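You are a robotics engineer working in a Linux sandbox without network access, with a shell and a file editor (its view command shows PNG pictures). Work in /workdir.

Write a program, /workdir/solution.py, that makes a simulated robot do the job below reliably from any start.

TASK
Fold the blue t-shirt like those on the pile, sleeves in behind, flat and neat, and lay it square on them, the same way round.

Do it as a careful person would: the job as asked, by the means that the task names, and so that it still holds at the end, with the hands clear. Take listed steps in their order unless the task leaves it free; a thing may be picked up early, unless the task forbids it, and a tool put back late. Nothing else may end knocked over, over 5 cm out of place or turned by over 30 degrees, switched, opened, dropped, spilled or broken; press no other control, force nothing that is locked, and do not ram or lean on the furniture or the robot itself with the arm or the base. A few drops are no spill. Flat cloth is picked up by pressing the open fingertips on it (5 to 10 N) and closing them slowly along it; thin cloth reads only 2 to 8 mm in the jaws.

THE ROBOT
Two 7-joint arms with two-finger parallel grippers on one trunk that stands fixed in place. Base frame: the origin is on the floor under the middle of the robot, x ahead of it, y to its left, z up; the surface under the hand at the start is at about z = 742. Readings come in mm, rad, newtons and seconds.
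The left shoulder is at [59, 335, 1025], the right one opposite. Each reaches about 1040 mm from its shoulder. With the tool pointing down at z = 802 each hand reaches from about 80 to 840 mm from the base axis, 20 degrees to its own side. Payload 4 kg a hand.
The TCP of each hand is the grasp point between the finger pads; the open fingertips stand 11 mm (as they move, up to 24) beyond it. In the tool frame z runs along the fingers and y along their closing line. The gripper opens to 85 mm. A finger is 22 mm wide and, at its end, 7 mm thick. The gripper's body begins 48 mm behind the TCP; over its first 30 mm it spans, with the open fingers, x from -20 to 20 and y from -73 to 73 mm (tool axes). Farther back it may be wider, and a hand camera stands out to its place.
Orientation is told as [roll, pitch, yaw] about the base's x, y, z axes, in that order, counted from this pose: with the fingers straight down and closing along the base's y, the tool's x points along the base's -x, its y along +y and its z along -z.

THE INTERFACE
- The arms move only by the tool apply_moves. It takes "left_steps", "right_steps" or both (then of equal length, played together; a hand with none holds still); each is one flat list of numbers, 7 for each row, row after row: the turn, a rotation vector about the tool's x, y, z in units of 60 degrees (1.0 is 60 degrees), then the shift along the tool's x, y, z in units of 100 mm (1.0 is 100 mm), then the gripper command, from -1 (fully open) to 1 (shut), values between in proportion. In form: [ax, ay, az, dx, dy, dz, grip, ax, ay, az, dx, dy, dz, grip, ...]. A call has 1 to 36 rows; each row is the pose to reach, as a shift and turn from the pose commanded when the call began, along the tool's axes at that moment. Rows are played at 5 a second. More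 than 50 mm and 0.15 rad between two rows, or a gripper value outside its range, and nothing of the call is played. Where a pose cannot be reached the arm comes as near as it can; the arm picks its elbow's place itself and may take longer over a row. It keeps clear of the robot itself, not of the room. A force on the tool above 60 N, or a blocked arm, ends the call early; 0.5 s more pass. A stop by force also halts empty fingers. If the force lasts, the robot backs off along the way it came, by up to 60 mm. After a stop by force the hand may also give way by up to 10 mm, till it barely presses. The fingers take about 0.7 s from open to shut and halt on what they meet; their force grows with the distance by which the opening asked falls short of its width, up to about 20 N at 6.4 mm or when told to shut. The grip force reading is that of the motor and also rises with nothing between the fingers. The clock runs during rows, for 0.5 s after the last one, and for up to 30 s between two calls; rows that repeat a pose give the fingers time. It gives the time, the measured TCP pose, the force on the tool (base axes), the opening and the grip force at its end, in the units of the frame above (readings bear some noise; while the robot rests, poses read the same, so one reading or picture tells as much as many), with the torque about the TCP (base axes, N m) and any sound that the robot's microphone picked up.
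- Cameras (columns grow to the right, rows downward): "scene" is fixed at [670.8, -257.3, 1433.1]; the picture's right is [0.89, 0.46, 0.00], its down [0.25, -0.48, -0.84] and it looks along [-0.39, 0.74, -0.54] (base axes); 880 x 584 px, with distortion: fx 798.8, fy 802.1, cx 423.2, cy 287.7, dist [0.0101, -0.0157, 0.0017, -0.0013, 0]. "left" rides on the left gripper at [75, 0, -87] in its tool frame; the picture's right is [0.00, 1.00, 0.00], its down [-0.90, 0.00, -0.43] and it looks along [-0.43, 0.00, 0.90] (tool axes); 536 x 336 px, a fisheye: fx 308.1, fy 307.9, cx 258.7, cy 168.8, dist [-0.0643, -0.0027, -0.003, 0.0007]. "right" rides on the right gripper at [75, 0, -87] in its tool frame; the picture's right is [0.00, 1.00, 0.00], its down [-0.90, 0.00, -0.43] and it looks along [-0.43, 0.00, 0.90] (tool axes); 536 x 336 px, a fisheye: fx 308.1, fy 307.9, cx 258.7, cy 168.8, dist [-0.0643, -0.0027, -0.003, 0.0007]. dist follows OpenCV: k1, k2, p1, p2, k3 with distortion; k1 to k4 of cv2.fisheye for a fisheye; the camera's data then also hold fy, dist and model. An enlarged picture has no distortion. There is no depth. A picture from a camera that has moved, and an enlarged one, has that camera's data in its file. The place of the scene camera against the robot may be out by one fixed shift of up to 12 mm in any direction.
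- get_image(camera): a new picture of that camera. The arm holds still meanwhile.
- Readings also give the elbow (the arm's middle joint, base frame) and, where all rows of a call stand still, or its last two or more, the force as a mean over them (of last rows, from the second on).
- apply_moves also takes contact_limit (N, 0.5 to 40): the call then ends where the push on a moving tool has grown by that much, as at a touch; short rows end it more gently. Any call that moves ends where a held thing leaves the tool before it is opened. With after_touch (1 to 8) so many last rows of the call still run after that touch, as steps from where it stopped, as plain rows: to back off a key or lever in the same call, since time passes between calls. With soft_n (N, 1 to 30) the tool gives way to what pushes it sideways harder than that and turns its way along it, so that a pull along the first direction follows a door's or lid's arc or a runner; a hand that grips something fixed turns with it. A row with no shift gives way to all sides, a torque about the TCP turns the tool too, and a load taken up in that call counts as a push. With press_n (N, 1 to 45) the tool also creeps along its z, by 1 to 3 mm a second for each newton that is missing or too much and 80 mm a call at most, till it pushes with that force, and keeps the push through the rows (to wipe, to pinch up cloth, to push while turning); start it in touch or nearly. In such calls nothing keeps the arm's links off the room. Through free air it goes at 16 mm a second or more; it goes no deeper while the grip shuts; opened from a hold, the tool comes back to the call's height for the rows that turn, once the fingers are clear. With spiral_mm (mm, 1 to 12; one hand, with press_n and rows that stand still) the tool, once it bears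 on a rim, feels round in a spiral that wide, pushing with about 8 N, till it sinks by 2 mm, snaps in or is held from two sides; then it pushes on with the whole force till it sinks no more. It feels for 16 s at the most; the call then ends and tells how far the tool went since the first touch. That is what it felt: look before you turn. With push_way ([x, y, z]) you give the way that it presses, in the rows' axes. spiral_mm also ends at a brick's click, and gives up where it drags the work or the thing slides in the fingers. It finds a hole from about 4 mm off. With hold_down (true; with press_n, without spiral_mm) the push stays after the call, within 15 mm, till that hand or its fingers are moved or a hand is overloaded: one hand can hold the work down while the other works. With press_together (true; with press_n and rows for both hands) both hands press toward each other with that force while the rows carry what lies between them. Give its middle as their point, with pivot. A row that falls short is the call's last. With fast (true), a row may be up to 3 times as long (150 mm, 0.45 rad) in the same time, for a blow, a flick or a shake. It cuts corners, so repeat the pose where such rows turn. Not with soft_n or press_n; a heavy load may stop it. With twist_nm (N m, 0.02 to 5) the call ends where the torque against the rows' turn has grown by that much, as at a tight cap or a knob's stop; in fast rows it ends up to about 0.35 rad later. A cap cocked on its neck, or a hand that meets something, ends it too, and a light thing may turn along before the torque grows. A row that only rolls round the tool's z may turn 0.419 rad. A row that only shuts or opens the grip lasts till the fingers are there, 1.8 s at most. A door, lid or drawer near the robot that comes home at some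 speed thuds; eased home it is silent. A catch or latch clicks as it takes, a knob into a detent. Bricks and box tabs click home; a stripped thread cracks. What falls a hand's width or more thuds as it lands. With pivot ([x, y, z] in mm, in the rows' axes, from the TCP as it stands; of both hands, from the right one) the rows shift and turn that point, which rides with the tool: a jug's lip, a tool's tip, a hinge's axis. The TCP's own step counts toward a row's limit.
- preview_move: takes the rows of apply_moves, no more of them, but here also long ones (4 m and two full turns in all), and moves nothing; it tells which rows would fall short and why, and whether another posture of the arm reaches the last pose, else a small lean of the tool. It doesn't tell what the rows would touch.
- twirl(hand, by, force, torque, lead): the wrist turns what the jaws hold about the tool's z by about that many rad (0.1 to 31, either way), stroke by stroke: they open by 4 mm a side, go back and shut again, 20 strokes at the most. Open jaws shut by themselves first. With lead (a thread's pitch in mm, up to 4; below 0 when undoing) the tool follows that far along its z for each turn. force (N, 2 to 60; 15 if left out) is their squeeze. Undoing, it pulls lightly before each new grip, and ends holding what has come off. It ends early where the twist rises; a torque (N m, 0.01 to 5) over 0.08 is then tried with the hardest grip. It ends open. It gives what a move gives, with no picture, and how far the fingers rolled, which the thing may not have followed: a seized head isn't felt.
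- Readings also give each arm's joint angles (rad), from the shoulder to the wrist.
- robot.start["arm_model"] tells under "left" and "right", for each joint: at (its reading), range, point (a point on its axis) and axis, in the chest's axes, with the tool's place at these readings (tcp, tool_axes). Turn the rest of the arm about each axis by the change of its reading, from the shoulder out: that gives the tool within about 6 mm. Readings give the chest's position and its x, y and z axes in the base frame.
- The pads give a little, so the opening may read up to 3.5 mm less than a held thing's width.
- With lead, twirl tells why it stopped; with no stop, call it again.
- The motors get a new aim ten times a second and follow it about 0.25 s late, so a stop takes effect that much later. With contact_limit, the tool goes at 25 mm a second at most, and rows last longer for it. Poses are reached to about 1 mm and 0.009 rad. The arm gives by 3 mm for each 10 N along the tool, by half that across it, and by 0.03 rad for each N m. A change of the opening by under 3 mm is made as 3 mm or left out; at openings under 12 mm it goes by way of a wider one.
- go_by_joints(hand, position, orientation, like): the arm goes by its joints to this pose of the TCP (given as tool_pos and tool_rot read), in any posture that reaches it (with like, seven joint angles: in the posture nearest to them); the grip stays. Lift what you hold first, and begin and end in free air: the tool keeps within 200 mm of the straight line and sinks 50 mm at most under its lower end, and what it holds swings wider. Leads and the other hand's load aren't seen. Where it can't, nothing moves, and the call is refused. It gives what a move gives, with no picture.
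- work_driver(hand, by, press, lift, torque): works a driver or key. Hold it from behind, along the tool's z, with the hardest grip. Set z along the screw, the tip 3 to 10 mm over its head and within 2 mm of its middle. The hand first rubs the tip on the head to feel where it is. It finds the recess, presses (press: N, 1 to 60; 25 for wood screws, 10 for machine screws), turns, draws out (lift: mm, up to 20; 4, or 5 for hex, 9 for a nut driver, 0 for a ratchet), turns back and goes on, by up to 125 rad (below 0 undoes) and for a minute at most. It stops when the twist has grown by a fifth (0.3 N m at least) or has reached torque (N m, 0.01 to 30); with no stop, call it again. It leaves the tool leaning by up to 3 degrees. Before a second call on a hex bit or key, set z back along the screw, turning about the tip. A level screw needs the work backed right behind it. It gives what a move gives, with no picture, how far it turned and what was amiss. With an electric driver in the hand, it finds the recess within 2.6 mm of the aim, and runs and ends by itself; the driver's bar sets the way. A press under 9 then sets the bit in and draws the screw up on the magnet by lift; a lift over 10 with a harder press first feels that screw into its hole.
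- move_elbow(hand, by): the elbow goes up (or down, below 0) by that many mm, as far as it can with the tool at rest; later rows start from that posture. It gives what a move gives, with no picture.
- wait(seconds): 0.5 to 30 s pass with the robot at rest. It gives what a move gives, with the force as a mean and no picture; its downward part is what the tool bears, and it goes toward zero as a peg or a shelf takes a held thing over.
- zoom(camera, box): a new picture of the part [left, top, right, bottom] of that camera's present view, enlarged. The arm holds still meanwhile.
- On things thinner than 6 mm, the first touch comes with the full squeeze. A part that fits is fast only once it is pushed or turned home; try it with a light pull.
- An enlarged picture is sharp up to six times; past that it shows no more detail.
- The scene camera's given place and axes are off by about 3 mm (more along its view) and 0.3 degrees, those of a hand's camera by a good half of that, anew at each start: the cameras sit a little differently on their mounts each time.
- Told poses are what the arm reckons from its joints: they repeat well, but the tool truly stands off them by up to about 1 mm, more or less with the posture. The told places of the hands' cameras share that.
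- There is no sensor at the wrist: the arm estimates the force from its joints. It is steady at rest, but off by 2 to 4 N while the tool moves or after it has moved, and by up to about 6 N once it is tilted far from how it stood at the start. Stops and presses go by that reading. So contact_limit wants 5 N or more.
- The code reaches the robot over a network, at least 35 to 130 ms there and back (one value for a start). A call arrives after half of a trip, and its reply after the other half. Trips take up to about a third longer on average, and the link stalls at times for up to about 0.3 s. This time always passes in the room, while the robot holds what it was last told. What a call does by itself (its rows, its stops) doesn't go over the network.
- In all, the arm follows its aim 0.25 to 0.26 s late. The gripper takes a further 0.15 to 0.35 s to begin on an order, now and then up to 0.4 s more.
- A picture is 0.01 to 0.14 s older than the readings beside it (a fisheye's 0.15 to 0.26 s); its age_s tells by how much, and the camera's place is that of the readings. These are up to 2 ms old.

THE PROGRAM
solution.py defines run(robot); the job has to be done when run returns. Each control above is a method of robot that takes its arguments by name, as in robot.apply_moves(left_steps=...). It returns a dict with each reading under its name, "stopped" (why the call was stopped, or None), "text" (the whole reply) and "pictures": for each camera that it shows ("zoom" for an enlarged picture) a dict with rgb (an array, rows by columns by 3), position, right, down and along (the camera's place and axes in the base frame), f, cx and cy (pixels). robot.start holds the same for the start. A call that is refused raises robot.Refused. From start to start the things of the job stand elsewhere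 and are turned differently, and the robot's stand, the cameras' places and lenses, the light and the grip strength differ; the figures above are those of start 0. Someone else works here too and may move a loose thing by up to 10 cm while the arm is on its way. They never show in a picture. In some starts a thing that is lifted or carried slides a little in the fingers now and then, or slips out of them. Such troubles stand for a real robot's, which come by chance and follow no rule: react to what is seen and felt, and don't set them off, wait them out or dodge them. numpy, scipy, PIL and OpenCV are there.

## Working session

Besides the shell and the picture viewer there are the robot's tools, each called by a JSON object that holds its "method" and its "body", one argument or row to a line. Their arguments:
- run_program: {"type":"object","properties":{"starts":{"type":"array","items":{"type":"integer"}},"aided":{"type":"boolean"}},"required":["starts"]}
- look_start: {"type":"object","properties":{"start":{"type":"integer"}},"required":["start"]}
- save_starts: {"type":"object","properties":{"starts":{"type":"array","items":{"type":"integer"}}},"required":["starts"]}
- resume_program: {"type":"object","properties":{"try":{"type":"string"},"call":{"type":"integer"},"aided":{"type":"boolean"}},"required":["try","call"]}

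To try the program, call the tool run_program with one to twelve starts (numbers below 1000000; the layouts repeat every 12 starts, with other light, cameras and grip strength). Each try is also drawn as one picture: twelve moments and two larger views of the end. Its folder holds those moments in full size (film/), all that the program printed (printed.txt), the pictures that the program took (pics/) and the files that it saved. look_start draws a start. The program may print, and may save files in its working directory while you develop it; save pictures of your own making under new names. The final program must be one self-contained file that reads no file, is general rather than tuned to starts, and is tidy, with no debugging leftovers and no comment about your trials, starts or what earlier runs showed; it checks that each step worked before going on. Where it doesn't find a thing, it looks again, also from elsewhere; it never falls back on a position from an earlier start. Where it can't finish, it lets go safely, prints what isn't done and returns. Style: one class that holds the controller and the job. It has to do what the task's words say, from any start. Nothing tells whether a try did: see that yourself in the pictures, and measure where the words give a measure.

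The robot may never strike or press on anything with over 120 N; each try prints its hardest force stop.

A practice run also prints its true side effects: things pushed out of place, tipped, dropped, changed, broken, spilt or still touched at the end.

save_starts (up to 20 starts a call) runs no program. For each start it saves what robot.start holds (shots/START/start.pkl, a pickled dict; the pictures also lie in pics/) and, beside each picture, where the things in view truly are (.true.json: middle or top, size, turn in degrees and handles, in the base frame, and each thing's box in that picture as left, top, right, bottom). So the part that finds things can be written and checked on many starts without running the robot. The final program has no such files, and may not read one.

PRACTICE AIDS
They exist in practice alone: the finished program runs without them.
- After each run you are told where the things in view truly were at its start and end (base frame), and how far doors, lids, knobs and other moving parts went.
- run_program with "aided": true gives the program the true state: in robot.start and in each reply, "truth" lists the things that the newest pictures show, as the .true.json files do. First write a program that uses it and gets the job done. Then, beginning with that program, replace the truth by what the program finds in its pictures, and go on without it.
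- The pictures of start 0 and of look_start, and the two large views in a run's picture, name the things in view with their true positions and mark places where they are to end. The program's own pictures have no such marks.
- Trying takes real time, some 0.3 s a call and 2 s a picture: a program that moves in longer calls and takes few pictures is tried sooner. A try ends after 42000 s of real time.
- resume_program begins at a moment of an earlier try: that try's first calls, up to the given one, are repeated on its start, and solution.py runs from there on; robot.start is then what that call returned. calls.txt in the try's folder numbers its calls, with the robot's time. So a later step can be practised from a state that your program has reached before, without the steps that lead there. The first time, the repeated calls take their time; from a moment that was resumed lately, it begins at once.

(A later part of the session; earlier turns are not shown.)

```bash
cd /workdir; sed -n 1,420p dev/core.py
```

```text
"""Folds the loose t-shirt like those on the pile and lays it on them.

The shirt is shaken out and laid face up, and its lower half is turned under. Then it is lifted by one
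of its long fold lines and laid on the pile in a zigzag, which tucks both sides and sleeves in behind.

Lengths are in mm and angles in degrees, in the base frame. A hand's pose is the vector
[x, y, z of the fingertips, heading of its camera side, lean towards x, lean towards y, gap].
"""
from collections import Counter

import cv2
import numpy as np
from scipy.ndimage import binary_fill_holes, map_coordinates
from scipy.optimize import minimize
from scipy.spatial.distance import cdist
from scipy.spatial.transform import Rotation

TABLE = 742.0
HANDS = ("left", "right")
SIDE = {"left": 1, "right": -1}
OTHER = {"left": "right", "right": "left"}
DOWN = np.diag([-1.0, 1.0, -1.0])
UPPER_ARM, FOREARM, HAND = 421.0, 314.0, 334.0
OPEN = 85.0
CORNERS = np.array([(1, 1), (1, -1), (-1, -1), (-1, 1)])
LEANS = 6.0 * np.mgrid[-6:7, -6:7].reshape(2, -1).T

# The top view of the table: the place of its first cell and the size of a cell.
ORIGIN, CELL = np.array([100.0, -1400.0]), 2.5
GRID = ORIGIN + CELL * np.stack(np.mgrid[:440, :1120], -1)

# The spread shirt: half its width, and how far above the hem its parts lie.
HALF_WIDTH = 232.0
CROSS_FOLD, RING, SHOULDER, COLLAR = 322.0, 486.0, 650.0, 682.0
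# With its lower half turned under: half its outline, from the fold towards the collar and to one side.
HALVED = np.array([(0, 0), (0, 232), (80, 285), (190, 350), (290, 210), (360, 76)], float)
LANE = 820.0  # how far the shirt is trailed out
ROUNDING = 6.0  # how far below its top the rim of a folded shirt lies
LAST_START, LAST_STEP = 700.0, 1050.0  # seconds after which it is no longer folded anew, or at all


class Trouble(Exception):
    """A step did not work out; the job goes on from a fresh look."""


def unit(v):
    return np.asarray(v, float) / (np.linalg.norm(v) + 1e-9)


def way(angle):
    return np.stack([np.cos(np.radians(angle)), np.sin(np.radians(angle))], -1)


def bearing(v):
    return np.degrees(np.arctan2(v[1], v[0]))


def wrap(angle, period=360):
    return (angle + period / 2) % period - period / 2


def axes(angle):
    """Rows: the direction `angle` and the one to its left."""
    return np.stack([way(angle), way(angle + 90)], -2)


def excess(value):
    return np.maximum(value, 0)


def pose(xy=None, z=None, heading=None, lean=None, gap=None):
    """A pose in which whatever is left out stays as it was."""
    xy, lean = ((None, None) if v is None else v for v in (xy, lean))
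    return np.array([*xy, z, heading, *lean, gap], float)


def finger_length(gap):
    """How far the fingertips stand beyond the TCP."""
    return np.sqrt(57.15 ** 2 - (gap / 2 - 5) ** 2) - 32.4


def fingers_for(lean):
    """The direction of the fingers at one or more leans."""
    size = np.radians(np.linalg.norm(lean, axis=-1, keepdims=True))
    return np.concatenate([np.radians(lean) * np.sinc(size / np.pi), -np.cos(size)], -1)


def disc(radius):
    size = 2 * round(radius / CELL) + 1
    return cv2.getStructuringElement(cv2.MORPH_ELLIPSE, (size, size))


def grown(mask, radius):
    change = cv2.dilate if radius > 0 else cv2.erode
    return change(mask.astype(np.uint8), disc(abs(radius))) > 0


def blobs(mask, least=2500):
    """The connected parts of a top view that cover `least` square mm, largest first."""
    count, labels, stats, _ = cv2.connectedComponentsWithStats(mask.astype(np.uint8))
    order = sorted(range(1, count), key=lambda i: -stats[i, cv2.CC_STAT_AREA])
    return [labels == i for i in order if stats[i, cv2.CC_STAT_AREA] * CELL ** 2 > least]


def largest(mask, name):
    found = blobs(mask)
    if not found:
        raise Trouble(f"{name} is not in view")
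    return found[0]


def area(mask):
    return mask.sum() * CELL ** 2


def rim(mask):
    found, _ = cv2.findContours(mask.astype(np.uint8), cv2.RETR_EXTERNAL, cv2.CHAIN_APPROX_NONE)
    return ORIGIN + CELL * max(found, key=len)[:, 0, ::-1]


def drawn(polygon):
    cells = np.round((polygon - ORIGIN) / CELL)[:, ::-1].astype(np.int32)
    return cv2.fillPoly(np.zeros(GRID.shape[:2], np.uint8), [cells], 1) > 0


def box(centre, angle, size):
    return drawn(centre + CORNERS * size / 2 @ axes(angle))


def depth_in(mask):
    """A function that tells how far points lie inside a shape; outside it is negative."""
    inside, outside = (cv2.distanceTransform(m.astype(np.uint8), cv2.DIST_L2, 5) for m in (mask, ~mask))
    field = CELL * (inside - outside)
    return lambda points: map_coordinates(field, ((points - ORIGIN) / CELL).T, order=1, mode="nearest")


def descend(cost, start, step, rounds):
    simplex = np.vstack([start, start + np.diag(step)])
    return minimize(cost, start, method="Nelder-Mead",
                    options={"initial_simplex": simplex, "maxiter": rounds, "xatol": 0.2, "fatol": 1e-3})


def hull(points):
    return drawn(cv2.convexHull(np.float32(points))[:, 0])


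def corner(mask, point):
    """Where to pinch the corner of a shape at `point`, and the bearing of its inside."""
    points = GRID[mask]
    inward = unit(points[np.linalg.norm(points - point, axis=1) < 45].mean(0) - point)
    return point + 16 * inward, bearing(inward)


def fit_end(shape, depth, angles):
    """Lays a square end of the shirt, with its sides as far as `depth`, on the rim of a shape.

    Returns the middle of the end, the bearing into the shirt, the step to its left side and the mean miss.
    """
    inside, points = depth_in(shape), rim(shape)
    own = np.vstack([np.linspace((0, -0.9), (0, 0.9), 14), *(np.linspace((20, s), (depth, s), 9) for s in (1, -1))])

    def across(p):
        return p[4] * way(p[2] + 90 + p[3])

    def miss(p):
        return np.minimum(np.abs(inside(p[:2] + own @ [way(p[2]), across(p)])), 30).mean()

    def cost(p):
        return miss(p) + (p[3] / 6) ** 2 + ((p[4] - HALF_WIDTH) / 14) ** 2

    starts = []
    for angle in angles:
        along, aside = axes(angle) @ points.T
        aside = aside[along < along.min() + 0.6 * depth + 20]
        starts.append(np.r_[(along.min() + 8, (aside.min() + aside.max()) / 2) @ axes(angle), angle, 0, HALF_WIDTH])
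    rough = min((descend(cost, s, [12, 12, 4, 2, 6], 80) for s in sorted(starts, key=cost)[:4]), key=lambda r: r.fun)
    best = descend(cost, rough.x, [4, 4, 1, 1, 3], 150).x
    return best[:2], wrap(best[2]), across(best), miss(best)


def top_view(picture, z):
    """A fisheye picture as seen from above at height z, and which cells of that it shows."""
    rgb = picture["rgb"]
    rays = np.dstack([GRID, np.full(GRID.shape[:2], z)]) - picture["position"]
    x, y, depth = (rays.astype(np.float32) @ np.float32(picture[k]) for k in ("right", "down", "along"))
    radius = np.hypot(x, y) + 1e-6
    angle = np.arctan2(radius, depth)
    scale = angle * np.polyval(np.float32([*picture["dist"][::-1], 1]), angle ** 2) / radius
    column = np.float32(np.where(angle < 1.2, picture["cx"] + picture["f"] * x * scale, -9))
    row = np.float32(picture["cy"] + picture["fy"] * y * scale)
    fingers = (rgb.max(2) < 70) & ~is_blue(rgb)
    fingers[:int(0.58 * len(rgb))] = False
    fingers = cv2.morphologyEx(fingers.astype(np.uint8), cv2.MORPH_OPEN, np.ones((5, 5)))
    fingers = cv2.morphologyEx(fingers, cv2.MORPH_CLOSE, np.ones((11, 11)))
    clear = 255 - 255 * cv2.dilate(fingers, np.ones((9, 9)))
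    return (cv2.remap(rgb, column, row, cv2.INTER_LINEAR).astype(np.float32),
            cv2.remap(clear, column, row, cv2.INTER_LINEAR) == 255)


def tint(rgb):
    return rgb / (rgb.sum(-1, keepdims=True) + 1)


def is_blue(rgb):
    red, _, blue = np.moveaxis(np.float32(rgb), -1, 0)
    return blue - red > 0.06 * (blue + red) + 4


def print_in(rgb, seen):
    """The yellow and the pale cells of a top view, judged against the table and the cloth in it."""
    red, green, blue = np.moveaxis(rgb, -1, 0)
    cloth = seen & is_blue(rgb)
    bright = seen & ~cloth & (green > 90) & (green > 0.7 * red)
    if not cloth.any() or not bright.any():
        return cloth & False, cloth & False
    yellow = bright & (blue < 0.8 * np.median(blue[bright] / green[bright]) * green)
    return yellow, seen & ~yellow & (red > 1.4 * np.median(red[cloth]) + 30)


def read_print(ring, pale):
    """The middle of the ring and, from the line of text below it, the bearing of the collar; or None."""
    found = blobs(ring, 2300)
    if not found:
        return None
    centre = GRID[found[0]].mean(0)
    text = GRID[pale] - centre
    text = text[np.abs(np.linalg.norm(text, axis=1) - 85) < 40]
    for _ in range(2):
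        if len(text) * CELL ** 2 < 1200:
            return None
        along, across = np.linalg.svd(text - text.mean(0), full_matrices=False)[2]
        text = text[np.abs(text @ across - np.median(text @ across)) < 22]
    if np.ptp(text @ along) < 140:
        return None
    return centre, bearing(-across * np.sign(text.mean(0) @ across))


class Folder:
    def __init__(self, robot):
        self.robot = robot
        self.reading = robot.start
        chest = np.array(robot.start["chest position"])
        self.shoulder = {h: chest + [60, 330 * SIDE[h], 0] for h in HANDS}
        self.pose, self.frame = {}, {}
        self.table = np.ones(GRID.shape[:2], bool)
        self.near, self.far, self.right, self.left = 200.0, 950.0, -750.0, 750.0
        self.pile, self.pile_angle, self.home = None, 0.0, None
        self.size, self.top = np.array([350.0, 275.0]), TABLE + 40
        self.side = 1  # on which side of the pile the shirt is spread
        self.middle = self.view = 0.0  # the y at which it is spread, and at which it was last put down
        self.centre = np.zeros(2)  # the middle of the shirt when it was last seen
        self.face_up = False  # whether the shirt is thought to be the way round that brings its print on top
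        self.tries, self.setbacks = Counter(), 0
        self.chance = np.random.default_rng(0)

    # ------------------------------------------------------------------ moving

    def arm_line(self, hand, point, fingers):
        """Elbow and wrist of an arm with its fingertips at `point`, and whether it can stand so."""
        wrist = point - HAND * fingers - self.shoulder[hand]
        span, level = np.linalg.norm(wrist, axis=-1), np.hypot(wrist[..., 0], wrist[..., 1])
        bend = (span ** 2 + FOREARM ** 2 - UPPER_ARM ** 2) / (2 * span * FOREARM)
        rise = np.arctan2(wrist[..., 2], level) - np.arccos(np.clip(bend, -1, 1))
        forearm = np.stack([*(wrist[..., :2].T * np.cos(rise) / level), np.sin(rise)], -1)
        good = (span > 290) & (span < 712) & (level > 150) & (np.sum(forearm * fingers, axis=-1) > -0.33)
        wrist = wrist + self.shoulder[hand]
        return wrist - FOREARM * forearm, wrist, good

    def reaching_lean(self, hand, p):
        """The lean of a pose, changed towards or away from the shoulder as far as the arm needs."""
        leans = p[4:6] + np.array(sorted(np.arange(-45.0, 100), key=abs))[:, None] * self.outward(hand, p)
        good = self.arm_line(hand, p[:3], fingers_for(leans))[2]
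        if not good.any():
            raise Trouble(f"the {hand} hand cannot reach {np.round(p[:3])}")
        return leans[np.argmax(good)]

    def arm_points(self, hand, p):
        """Points along the middle of an arm, from its post to its hand and camera."""
        fingers = fingers_for(self.reaching_lean(hand, p))
        elbow, wrist, _ = self.arm_line(hand, p[:3], fingers)
        camera = p[:3] - 110 * fingers + [*(60 * way(p[3])), 0]
        joints = [self.shoulder[hand] - [0, 0, 280], self.shoulder[hand], elbow, wrist, p[:3] - 90 * fingers, camera]
        return np.vstack([np.linspace(a, b, 7) for a, b in zip(joints, joints[1:])])

    def easy_lean(self, hand, point, other_arm):
        """The least lean that keeps the elbow ahead of the shoulder and the wrist off the other arm's points."""
        leans = LEANS + self.reaching_lean(hand, np.r_[point, 0, 0, 0])
        elbow, wrist, good = self.arm_line(hand, point, fingers_for(leans))
        ahead = (elbow - self.shoulder[hand])[:, :2] @ self.outward(hand, point)
        room = np.min([cdist(p, other_arm).min(1) for p in (elbow, wrist, (wrist + point) / 2)], axis=0)
        cost = np.linalg.norm(LEANS, axis=1) + 0.4 * excess(80 - ahead) + 0.7 * excess(175 - room)
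        return leans[np.argmin(np.where(good, cost, np.inf))]

    def strain(self, places, reach, least=180):
        """How awkward it is to have the hands at these places: far out, close in, or under the other arm."""
        total = 0
        for hand, xy in places.items():
            distance = np.linalg.norm(xy - self.shoulder[hand][:2], axis=-1)
            own, arm = (p - self.shoulder[OTHER[hand]][:2] for p in (xy, places[OTHER[hand]]))
            share = np.clip((own * arm).sum(-1) / (arm * arm).sum(-1), 0, 1)
            room = np.linalg.norm(own - share[..., None] * arm, axis=-1)
            total = total + excess(distance - reach) + excess(least - distance) + excess(200 - room)
        return total

    def outward(self, hand, xy):
        return unit(xy[:2] - self.shoulder[hand][:2])

    def tool_frame(self, hand, p):
        lean = self.reaching_lean(hand, p)
        turn = (Rotation.from_rotvec([lean[1], -lean[0], 0], degrees=True)
                * Rotation.from_euler("z", p[3] + 180, degrees=True)).as_matrix() @ DOWN
        return p[:3] - finger_length(p[6]) * turn[:, 2], turn

    def take_pose_from_reading(self, hand, gap):
        tcp = np.array(self.reading[hand + "_tool_pos"])
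        turn = Rotation.from_euler("xyz", self.reading[hand + "_tool_rot"]).as_matrix() @ DOWN
        lean = unit(turn[:2, 2]) * np.degrees(np.arccos(np.clip(-turn[2, 2], -1, 1)))
        upright = Rotation.from_rotvec([-lean[1], lean[0], 0], degrees=True).as_matrix() @ turn
        out = bearing(self.outward(hand, tcp))
        heading = out + wrap(bearing(upright[:, 0]) - out)
        self.frame[hand] = tcp, turn
        self.pose[hand] = np.array([*(tcp + finger_length(gap) * turn[:, 2]), heading, *lean, gap])

    def rows_for(self, start, end, speed, least):
        """Tool frames and gaps, at even times, along the straight way between poses."""
        def at(share):
            poses = {h: start[h] + share * (end[h] - start[h]) for h in start}
            return {h: (*self.tool_frame(h, p), p[6]) for h, p in poses.items()}

        shares = np.linspace(0, 1, 13)
        samples = [at(share) for share in shares]
        effort = np.cumsum([0] + [
            max(max(np.linalg.norm(a[h][0] - b[h][0]) / speed,
                    Rotation.from_matrix(a[h][1].T @ b[h][1]).magnitude() / 1.1, 1e-3) for h in a)
            for a, b in zip(samples, samples[1:])])
        count = max(least, int(np.ceil(5 * effort[-1] - 0.1)))
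        return [at(s) for s in np.interp(np.arange(1, count + 1) / count * effort[-1], effort, shares)]

    def attempt(self, *legs, speed=400.0, **options):
        """Plays legs, each {hand: pose} with an optional "speed" and least number of "rows".

        Returns whether all of it was played.
        """
        now = {h: self.pose[h] for h in HANDS if any(h in leg for leg in legs)}
        rows = []
        for leg in legs:
            goal = {h: np.where(np.isnan(leg.get(h, pose())), p, leg.get(h, p)) for h, p in now.items()}
            rows += self.rows_for(now, goal, leg.get("speed", speed), leg.get("rows", 1))
            now = goal
        if all(np.allclose(now[h], self.pose[h]) for h in now) and len(rows) == 1:
            return True
        for first in range(0, len(rows), 36):
            steps = dict(options)
            for hand in now:
                tcps, turns, gaps = map(np.array, zip(*(row[hand] for row in rows[first:first + 36])))
                tcp, turn = self.frame[hand]
                turned = Rotation.from_matrix([np.eye(3), *(turn.T @ turns)])
                if (np.linalg.norm(np.diff([tcp, *tcps], axis=0), axis=1).max() > 49
                        or (turned[:-1].inv() * turned[1:]).magnitude().max() > 0.145):
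                    steps["fast"] = True
                steps[hand + "_steps"] = np.c_[turned[1:].as_rotvec(degrees=True) / 60, (tcps - tcp) @ turn / 100,
                                               np.clip(1 - 2 * gaps / OPEN, -1, 1)].ravel().tolist()
                self.frame[hand] = tcps[-1], turns[-1]
            self.reading = self.robot.apply_moves(**steps)
            if self.reading["stopped"] or any("reach" in key for key in self.reading):
                for hand in now:
                    self.take_pose_from_reading(hand, rows[first][hand][2])
                return False
        self.pose.update(now)
        return True

    def move(self, *legs, **options):
        if not self.attempt(*legs, **options):
            raise Trouble(self.reading["stopped"] or "an arm fell short of its pose")

    def carry(self, hands, *legs, **options):
        """A move in which these hands must keep hold of the cloth."""
        self.move(*legs, **options)
        if not all(self.holds(h) for h in hands):
            raise Trouble("the shirt slipped out of the fingers")

    def holds(self, hand):
        return self.reading[hand + "_width"] > 0.7

    def lookout(self, y, depth=340.0):
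        """A pose whose camera sees, clear of the fingers, the table around `depth` behind its near edge."""
        x = self.near + depth
        stand = max(320 + 0.37 * x, 455)
        return pose((stand, y), 1260, 0, (15.5 + bearing((630, x - stand - 50)), 0), OPEN)

    def out_of_the_way(self, hand, y):
        """A leg that takes a hand, if it is free, to its own side of the place y."""
        idle = self.pose[hand][6] > 10 and SIDE[hand] * (self.pose[hand][1] - y) < 380
        return {hand: self.lookout(y + SIDE[hand] * 420)} if idle else {}

    def take_up_posture(self, hand):
        """Goes by the joints to a lookout on the hand's own side, with the elbow up and the wrist in mid range."""
        other = self.reading[OTHER[hand] + "_tool_pos"][1]
        y = SIDE[hand] * max(SIDE[hand] * other + 380, 190) if OTHER[hand] in self.pose else SIDE[hand] * 400
        tcp, turn = self.tool_frame(hand, self.lookout(y))
        self.reading = self.robot.go_by_joints(
            hand=hand, position=tcp.tolist(), orientation=Rotation.from_matrix(turn @ DOWN).as_euler("xyz").tolist(),
            like=[np.radians(bearing(self.outward(hand, tcp))), 0.3, 0.0, 0.8, 0.0, 1.7, 0.0])
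        self.take_pose_from_reading(hand, self.reading[hand + "_width"])

    def twisted(self, hand):
        joints = self.reading[hand + "_joint angles"]
        heading = np.radians(bearing(self.outward(hand, self.pose[hand])))
        return abs(joints[0] - heading) > 1.3 or abs(joints[2]) > 1.3 or abs(joints[4]) > 1.6

    def stand_back(self, leg):
        """Moves the empty hands, and unwinds an arm that has got twisted."""
        arrived = self.attempt(leg)
        twisted = [h for h in leg if self.twisted(h)] or ([] if arrived else list(leg))
        for hand in twisted:
            self.take_up_posture(hand)
        if twisted:
            self.move(leg)

    def touching_poses(self, hand, xy, heading, z, give, later):
```

```bash
cd /workdir; sed -n 420,800p dev/core.py
```

```text
    def touching_poses(self, hand, xy, heading, z, give, later):
        """Poses with both fingertips level at height z, closing across `heading`, each with its awkwardness."""
        out, sizes, found = bearing(self.outward(hand, xy)), np.arange(-48.0, 49, 4), []
        for skew in np.linspace(-give, give, 7) if give else (0,):
            for own in out + wrap(heading + skew + np.array([0, 180]) - out):
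                twist = max(abs(own - out), abs(own - later.get(hand, out)))
                if twist < 163:
                    good = self.arm_line(hand, np.array([*xy, z + 15]), fingers_for(sizes[:, None] * way(own)))[2]
                    cost = 25 * (skew / max(give, 1)) ** 2 + 0.3 * excess(twist - 90) + 2 * excess(twist - 135)
                    found += [(cost + abs(s), pose(xy, z + 11 * np.sin(np.radians(abs(s))), own, s * way(own)))
                              for s in sorted(sizes[good], key=abs)[:7]]
        return sorted(found, key=lambda f: f[0])[:70]

    def touching(self, places, z=TABLE, give=70, later=None):
        """The easiest poses in which hands touch their places, each (xy, heading), clear of each other.

        The headings may be off by `give`; `later` holds those that leave the wrists untwisted in what follows.
        """
        choices = [self.touching_poses(h, *p, z, give, later or {}) for h, p in places.items()]
        if not all(choices):
            raise Trouble("the cloth is out of reach")
        if len(places) == 1:
            return {h: choices[0][0][1] for h in places}
        first, second = (np.array([self.arm_points(h, p) for _, p in c]) for h, c in zip(places, choices))
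        gaps = cdist(np.vstack(first), np.vstack(second)).reshape(*first.shape[:2], *second.shape[:2]).min((1, 3))
        cost = np.add.outer(*([c for c, _ in choice] for choice in choices)) + excess(175 - gaps)
        best = np.unravel_index(np.argmin(cost), cost.shape)
        if gaps[best] < 115:
            raise Trouble("the arms are in each other's way")
        return {h: c[i][1] for h, c, i in zip(places, choices, best)}

    def pair(self, places, centre, facing=0.0, give=70):
        """Poses for pinching two places that are then taken to `centre`, abreast across the direction `facing`."""
        line = places["left"][0] - places["right"][0]
        goals = {h: centre + SIDE[h] * np.linalg.norm(line) / 2 * way(facing + 90) for h in HANDS}
        turn = facing - wrap(bearing(line) - 90)
        return self.touching(places, give=give, later={h: bearing(self.outward(h, goals[h])) - turn for h in HANDS})

    def press_and_shut(self, places, force):
        """Presses the open fingertips on the cloth at these poses and shuts them slowly along it."""
        self.attempt({h: pose(z=p[2] + 12) for h, p in places.items()}, contact_limit=15)
        if any(self.pose[h][2] > p[2] + 26 for h, p in places.items()):
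            raise Trouble("the fingers did not get down to the cloth")
        self.move({**{h: pose(z=p[2] - 2) for h, p in places.items()}, "rows": 2})
        for _ in range(8):
            push = {h: self.reading[h + "_wrist_force"][2] for h in places}
            wrong = {h: f for h, f in push.items() if not force - 3 < f < force + 7}
            if not wrong:
                break
            self.move({h: pose(z=self.pose[h][2] + np.clip(0.35 * (f - force), -3, 8)) for h, f in wrong.items()})
        self.move({h: pose(gap=self.pose[h][6] / 2) for h in places}, {h: pose(gap=0) for h in places},
                  {**{h: pose(z=self.pose[h][2] + 10) for h in places}, "rows": 2})

    def pinch(self, places, gap=42.0, over=100.0, force=8.0):
        """Pinches the cloth at these poses; a hand that gets too little of it tries again further in."""
        above = {h: pose(p[:2], p[2] + over, p[3], p[4:6], gap) for h, p in places.items()}
        for hand, p in places.items():
            above = {**self.out_of_the_way(OTHER[hand], p[1]), **above}
        self.move(above, {h: pose(z=p[2] + 42) for h, p in places.items()})
        empty = places
        for inward in (7, 14, None):
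            self.press_and_shut(empty, force)
            empty = {h: p for h, p in empty.items() if self.reading[h + "_width"] < 1.6}
            if not empty:
                return
            if inward:
                self.move({h: pose(gap=gap) for h in empty},
                          {h: pose(p[:2] + inward * unit(self.centre - p[:2]), p[2] + 20) for h, p in empty.items()})
        self.let_go(places)
        raise Trouble("a pinch came up empty")

    def let_go(self, hands, brush=(0, 0)):
        """Opens the fingers, brushes over the pinched ridge to lay it flat, and rises."""
        self.move({h: pose(gap=26) for h in hands},
                  {**{h: pose(self.pose[h][:2] + brush, self.pose[h][2] + 2) for h in hands}, "speed": 100},
                  {h: pose(z=self.pose[h][2] + 140) for h in hands})

    def put_back(self, hand):
        """Carries the shirt to the free part of the table, lowers it there and lets go."""
        y = self.side * max(self.pile_edge(self.pile, self.pile_angle) + 280, min(self.side * self.middle, 150))
        out = (self.near + 330, y) - self.shoulder[hand][:2]
        place = self.shoulder[hand][:2] + unit(out) * min(np.linalg.norm(out), 840)
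        self.view = place[1]
        self.attempt({**self.out_of_the_way(OTHER[hand], self.pose[hand][1]), hand: pose(z=TABLE + 450)})
        self.attempt({**self.out_of_the_way(OTHER[hand], place[1]), hand: pose(place, TABLE + 780, lean=(0, 0))})
        self.attempt({hand: pose(z=TABLE + 110)}, {hand: pose(gap=OPEN)}, {hand: pose(z=TABLE + 250)})

    def recover(self):
        """Puts down whatever is held and takes the arms back."""
        for hand in HANDS:
            if hand not in self.pose:
                self.take_up_posture(hand)
            self.take_pose_from_reading(hand, self.pose[hand][6])
        holding = [h for h in HANDS[::self.side] if self.pose[h][6] < 10 and self.holds(h)][:1]
        self.attempt({h: pose(z=max(self.pose[h][2], TABLE + 250), gap=0 if h in holding else OPEN) for h in HANDS})
        for hand in holding:
            self.put_back(hand)
        self.stand_back({h: self.lookout(np.clip(self.view, -300, 300) + 190 * SIDE[h]) for h in HANDS})

    # ------------------------------------------------------------------ seeing

    def picture(self, hand):
        """A picture from a hand's camera, once the arm has come to rest."""
        self.reading = self.robot.wait(seconds=0.5)
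        return self.robot.get_image(camera=hand)["pictures"][hand]

    def picture_of(self, y, depth=340.0):
        """A picture from above the place y, by the hand on whose side that is."""
        hand, other = HANDS if y > 0 else HANDS[::-1]
        self.stand_back({hand: self.lookout(y, depth), other: self.lookout(SIDE[other] * max(350 - abs(y), 175))})
        return self.picture(hand)

    def pictures_of(self, y):
        """Two pictures, each of which shows what the fingers hide in the other."""
        return [self.picture_of(y + shift) for shift in sorted((175, -175), key=lambda s: -abs(y + s))]

    def cloth_in(self, pictures, z=TABLE + 3):
        """The cells that every picture which shows them shows as cloth, and the yellow and pale ones of them."""
        views = [top_view(p, z) for p in pictures]
        ring, pale = np.any([print_in(*view) for view in views], axis=0)
        cloth = np.any([seen for _, seen in views], axis=0) & self.table
        for rgb, seen in views:
            cloth &= is_blue(rgb) | ~seen
        cloth = grown(grown(cloth, -3), 3)
        ring = grown(grown(ring & grown(cloth, 30), -4), 4)
        cloth = binary_fill_holes(grown(grown(cloth | ring, 8), -8))
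        return cloth, ring, pale & grown(cloth, -12)

    def find_table(self, pictures):
        """The table is the large plain surface ahead, beyond the last step in shade; its sides run along x and y."""
        views = [top_view(p, TABLE) for p in pictures]
        ahead = box((550, 0), 0, (350, 400))
        plain = np.zeros_like(ahead)
        for own in (views[0::2], views[1::2]):
            sample = np.vstack([rgb[ahead & seen & ~is_blue(rgb)] for rgb, seen in own])
            for rgb, seen in own:
                plain |= (seen & (np.abs(tint(rgb) - np.median(tint(sample), axis=0)).sum(2) < 0.07)
                          & (rgb.sum(2) > 0.5 * np.median(sample.sum(1))))
        top = largest(grown(grown(plain, -15), 15), "the table")
        rows, columns = (np.flatnonzero(n > 0.3 * n.max()) for n in (top.sum(1), top[120:].sum(0)))
        shades = np.hstack([np.where(seen & ~is_blue(rgb), np.log(rgb.sum(2) + 30), np.nan)[:150, columns]
                            for rgb, seen in views])
        step = np.abs(shades[6:] - shades[:-6])
        rims = np.flatnonzero((step > 0.08).sum(1) > 0.6 * np.isfinite(step).sum(1) + 10) - 2
        self.near, self.right = GRID[max(rows[0], 30, *rims), columns[0]]
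        self.far, self.left = GRID[rows[-1], columns[-1]]
        self.table = np.zeros_like(top)
        self.table[:rows[-1], columns[0] - 4:columns[-1] + 5] = True

    def fit_pile(self, cloth, starts, free_size=False, tolerance=7):
        """Lays the pile's rectangle on the edges of the cloth, passing over whatever lies against it."""
        depth, along = depth_in(cloth), np.linspace(-0.4, 0.4, 12)[:, None]
        edges = np.vstack([along * [1, 0] + [0, 0.5], along * [1, 0] - [0, 0.5], along * [0, 1] - [0.5, 0],
                           [(0.5, 0.26), (0.5, -0.26)] * 3])

        def cost(p):
            d = depth(p[:2] + edges * (p[3:] if free_size else self.size) @ axes(p[2]))
            return np.mean(np.where(d < 0, -d, np.minimum(d, 12)))

        rough = min((descend(cost, np.r_[s, self.size][:3 + 2 * free_size], [20, 20, 6, 8, 8][:3 + 2 * free_size], 60)
                     for s in starts), key=lambda r: r.fun)
        best = descend(cost, rough.x, np.full(len(rough.x), 4.0), 200)
        if best.fun > tolerance:
            raise Trouble("the pile is not in view")
        self.pile, self.pile_angle = best.x[:2], best.x[2]
        if free_size:
            self.size = best.x[3:]

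    def find_pile(self, pictures):
        """The pile is the rectangle of cloth with the print near its middle."""
        cloth, ring, _ = self.cloth_in(pictures, self.top - ROUNDING)
        centres = [GRID[b].mean(0) for b in blobs(grown(ring, 10), 2000)]
        if not centres:
            raise Trouble("the pile is not in view")
        self.fit_pile(cloth, [(*c, a) for c in centres for a in (-30, 0, 30)], tolerance=11)

    def over_pile(self, shift=0.0):
        return self.picture_of(self.pile[1] + shift, self.pile[0] + 15 - self.near)

    def height_of_pile(self, pictures):
        """The height at which two pictures of the pile agree best."""
        inside = box(self.pile, self.pile_angle, self.size - 50)

        def mismatch(z):
            (a, seen_a), (b, seen_b) = (top_view(p, z) for p in pictures)
            both = inside & seen_a & seen_b
            return np.abs(a - b)[both].mean() if both.any() else np.inf

        rough = min(TABLE + np.arange(10, 120, 10), key=mismatch)
        return min(rough + np.arange(-6, 7, 3), key=mismatch)

    def feel_top(self):
        """Makes the height of the pile more exact by touching it."""
        hand = HANDS[int(self.pile[1] < 0)]
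        above = pose(self.pile, self.top + 100, 0, (0, 0), 20)
        self.move({**self.out_of_the_way(OTHER[hand], self.pile[1]), hand: above},
                  {hand: pose(z=self.top + 28), "speed": 200})
        touched = not self.attempt({hand: pose(z=self.top - 22)}, contact_limit=10)
        if touched and self.pose[hand][2] < self.top + 20:
            self.top = self.pose[hand][2]
        self.move({hand: pose(z=self.top + 150)})

    def measure_pile(self):
        """Height, size and place of the pile, from two views of it and a touch."""
        pictures = [self.over_pile(shift) for shift in (-90, 90)]
        self.find_pile(pictures)
        self.top = self.height_of_pile(pictures) + ROUNDING
        self.feel_top()
        cloth = self.cloth_in(pictures, self.top - ROUNDING)[0]
        self.fit_pile(cloth, [(*self.pile, self.pile_angle)], free_size=True)

    def locate_pile(self, pushed=False):
        """Brings the pile's place up to date; where someone else has moved it, it is to end up there."""
        before = self.pile
        cloth = self.cloth_in([self.over_pile()], self.top - ROUNDING)[0]
        shifts = [(0, 0), *(70 * way(a) for a in range(0, 360, 60))]
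        try:
            self.fit_pile(cloth, [(*(self.pile + s), self.pile_angle) for s in shifts], tolerance=9)
        except Trouble:
            self.survey(self.find_pile)
        if not pushed and np.linalg.norm(self.pile - before) > 30:
            self.home = self.home[0] + self.pile - before, self.home[1]

    def survey(self, find):
        """Looks at the whole table, and from yet another place if `find` does not succeed with the pictures."""
        pictures = []
        for places in (((600, 340), (-600, 340), (190, 205), (-190, 520)), ((190, 520), (-190, 205))):
            pictures += [self.picture_of(*place) for place in places]
            try:
                return find(pictures)
            except Trouble:
                continue
        raise Trouble("the pile is nowhere to be seen")

    def pile_shadow(self, pictures):
        """The cells of the table that the pile covers or hides."""
        corners = self.pile + CORNERS * (self.size + 24) / 2 @ axes(self.pile_angle)
        eyes = [p["position"] for p in pictures]
        return hull(np.vstack([corners, *(e[:2] + (corners - e[:2]) * (e[2] - TABLE) / (e[2] - self.top) for e in eyes)]))

    def see_shirt(self, pictures):
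        """The loose shirt's shape on the table, whether any of its ring shows, and its print if all of that does."""
        cloth, ring, pale = self.cloth_in(pictures)
        shape = largest(cloth & ~self.pile_shadow(pictures), "the shirt")
        self.centre = GRID[shape].mean(0)
        return shape, area(ring & shape) > 500, read_print(ring & shape, pale & shape)

    def find_shirt(self):
        """Like see_shirt, from over the shirt, which is searched for along the table; None if it is not there."""
        places = [self.view, self.middle + 350, self.middle - 350]
        for _ in range(5):
            if not places:
                break
            self.view = np.clip(places.pop(0), -500, 500)
            try:
                found = self.see_shirt(self.pictures_of(self.view))
            except Trouble:
                continue
            y = np.clip(GRID[found[0]][:, 1].mean(), -500, 500)
            if abs(y - self.view) < 260:
                return found
            places.insert(0, y)
        return None

    def set_up(self):
        """Finds the table and the pile, and on which side of the pile there is more room."""
        def find(pictures):
            self.find_table(pictures)
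            self.find_pile(pictures)
            self.measure_pile()

        for hand in HANDS:
            if hand not in self.pose:
                self.take_up_posture(hand)
        self.survey(find)
        self.side = 1 if self.pile[1] < (self.left + self.right) / 2 else -1
        self.home = self.pile, self.pile_angle
        self.middle = self.view = self.side * self.work_line(*self.home)

    # ------------------------------------------------------------------ moving the pile

    def pile_edge(self, pile, angle):
        """How far a pile at these places reaches towards the side on which the shirt is spread."""
        return self.side * pile[..., 1] + np.abs(axes(angle)[..., 1]) @ self.size / 2

    def table_edge(self):
        return self.left if self.side > 0 else -self.right

    def work_line(self, pile, angle):
        """How far towards its side the middle of the spread shirt lies, with the pile at these places."""
        return np.maximum(self.pile_edge(pile, angle) + 435, min(0, self.table_edge() - 440))

    def crowding(self, pile, angle):
        """How much a pile at these places is in the way of spreading the shirt."""
        line = self.work_line(pile, angle)
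        return 5 * excess(line - 490) + 10 * excess(line + 410 - self.table_edge())

    def awkwardness(self, pile, angle):
        """How hard it is to lay the shirt on a pile at these places."""
        ends = self.long_fold() - ((COLLAR - CROSS_FOLD) / 2, 0)
        inner, outer = (self.hands_at(*(pile + end * (1, s) @ axes(angle) for end in ends)) for s in (1, -1))
        return (2 * self.strain(inner, 770, 255) + 4 * self.strain(outer, 975)
                + 3 * excess(self.pile_edge(pile, angle) + 440 - self.table_edge())
                + 1.5 * excess(self.pile_edge(pile, angle) - max(self.pile_edge(self.pile, self.pile_angle), -150)))

    def displacement(self, pile, angle):
        """How far a pile at these places is out of its own."""
        distance = np.linalg.norm(pile - self.home[0], axis=-1)
        return 3 * excess(distance - 15) + 5 * excess(np.abs(angle - self.home[1]) - 7)

    def push_path(self, way_round, length, turn, share):
        """The pile's place and angle, and the place of the fingers, part of the way along pushes."""
        angle = self.pile_angle + share * turn
        pile = self.pile + (share * length * way(way_round + (self.pile_angle + angle) / 2).T).T
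        return pile, angle, pile - ((self.size[way_round // 90 % 2] / 2 + 10) * way(way_round + angle).T).T

    def best_push(self, cost):
        """The push (way round the pile, length and turn) that lowers the cost of its place most, or None."""
        pushes = way_round, length, turn = np.mgrid[0:360:90, 20:520:10, -30:31:3].reshape(3, -1)
        pile, angle, end = self.push_path(*pushes, 1)
        start = self.push_path(*pushes, 0)[2] - 35 * way(way_round + self.pile_angle)
        reach = np.min([np.maximum(*(np.linalg.norm(p - s[:2], axis=1) for p in (start, end)))
                        for s in self.shoulder.values()], axis=0)
        off_table = excess((self.near + 160, self.right + 130) - pile) + excess(pile - (self.far - 200, self.left - 130))
        total = (cost(pile, angle) + 45 + 0.1 * length + 0.5 * np.abs(turn) + 0.5 * excess(reach - 720)
                 + 20 * off_table.sum(1) + np.where((np.abs(turn) > 0.11 * length) | (reach > 850), np.inf, 0))
        best = np.argmin(total)
        return pushes[:, best] if total[best] < cost(self.pile, self.pile_angle) else None

    def push_pile(self, push):
        """Slides the pile along an arc, with the open fingers flat against its side."""
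        piles, angles, path = self.push_path(*push, np.linspace(0, 1, 5))
        normals = angles + push[0]
        hand = min(HANDS, key=lambda h: np.linalg.norm(path - self.shoulder[h][:2], axis=1).max())
        out = bearing(self.outward(hand, path[2]))
        headings = normals - normals[2] + out + wrap(normals[2] - out, 180)
        ahead = way(normals)
        self.move({**self.out_of_the_way(OTHER[hand], path[np.argmin(SIDE[hand] * path[:, 1]), 1]),
                   hand: pose(path[0] - 35 * ahead[0], self.top + 160, headings[0], 10 * ahead[0], OPEN)},
                  {hand: pose(z=self.top + 10)})
        if self.attempt({hand: pose(z=TABLE + 6)}, contact_limit=12):
            self.pile, self.pile_angle = piles[-1], angles[-1]
            self.attempt(*({hand: pose(p, None, h, 10 * a)} for p, h, a in zip(path, headings, ahead)),
                         {hand: pose(path[-1] - 25 * ahead[-1])}, speed=110)
        self.attempt({hand: pose(z=self.top + 160)})
        self.locate_pile(pushed=True)

    def shift_pile(self, cost):
        """Pushes the pile as long as that is worth while by the cost of its place; returns whether it did."""
        for count in range(4):
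            push = self.best_push(cost)
            if push is None:
                return count > 0
            self.push_pile(push)
        return True

    def make_room(self):
        """Pushes the pile aside if the shirt cannot be spread beside it; returns whether it did."""
        pushed = self.crowding(self.pile, self.pile_angle) > 150 and self.shift_pile(
            lambda *place: self.crowding(*place) + 0.3 * self.awkwardness(*place) + 0.05 * self.displacement(*place))
        self.middle = self.side * self.work_line(self.pile, self.pile_angle)
        return pushed

    # ------------------------------------------------------------------ handling the hanging shirt

    def span(self):
        return np.linalg.norm(self.pose["left"][:3] - self.pose["right"][:3])

    def between(self):
        return (self.pose["left"][:3] + self.pose["right"][:3]) / 2

    def facing(self):
        """The direction across the line between the hands."""
        return wrap(bearing(self.pose["left"][:2] - self.pose["right"][:2]) - 90)

    def abreast(self, centre, z, width, facing=0.0):
        """A leg that holds the shirt's edge across the direction `facing` without twisting it."""
        places = {h: centre + SIDE[h] * width / 2 * way(facing + 90) for h in HANDS}
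        z = min(z, *(1040 + 0.85 * np.linalg.norm(p - self.shoulder[h][:2]) for h, p in places.items()))
        leg = {h: pose(p, z, self.pose[h][3] + facing - self.facing(), (0, 0), 0) for h, p in places.items()}
        for hand in sorted(HANDS, key=lambda h: leg[h][0]):
```

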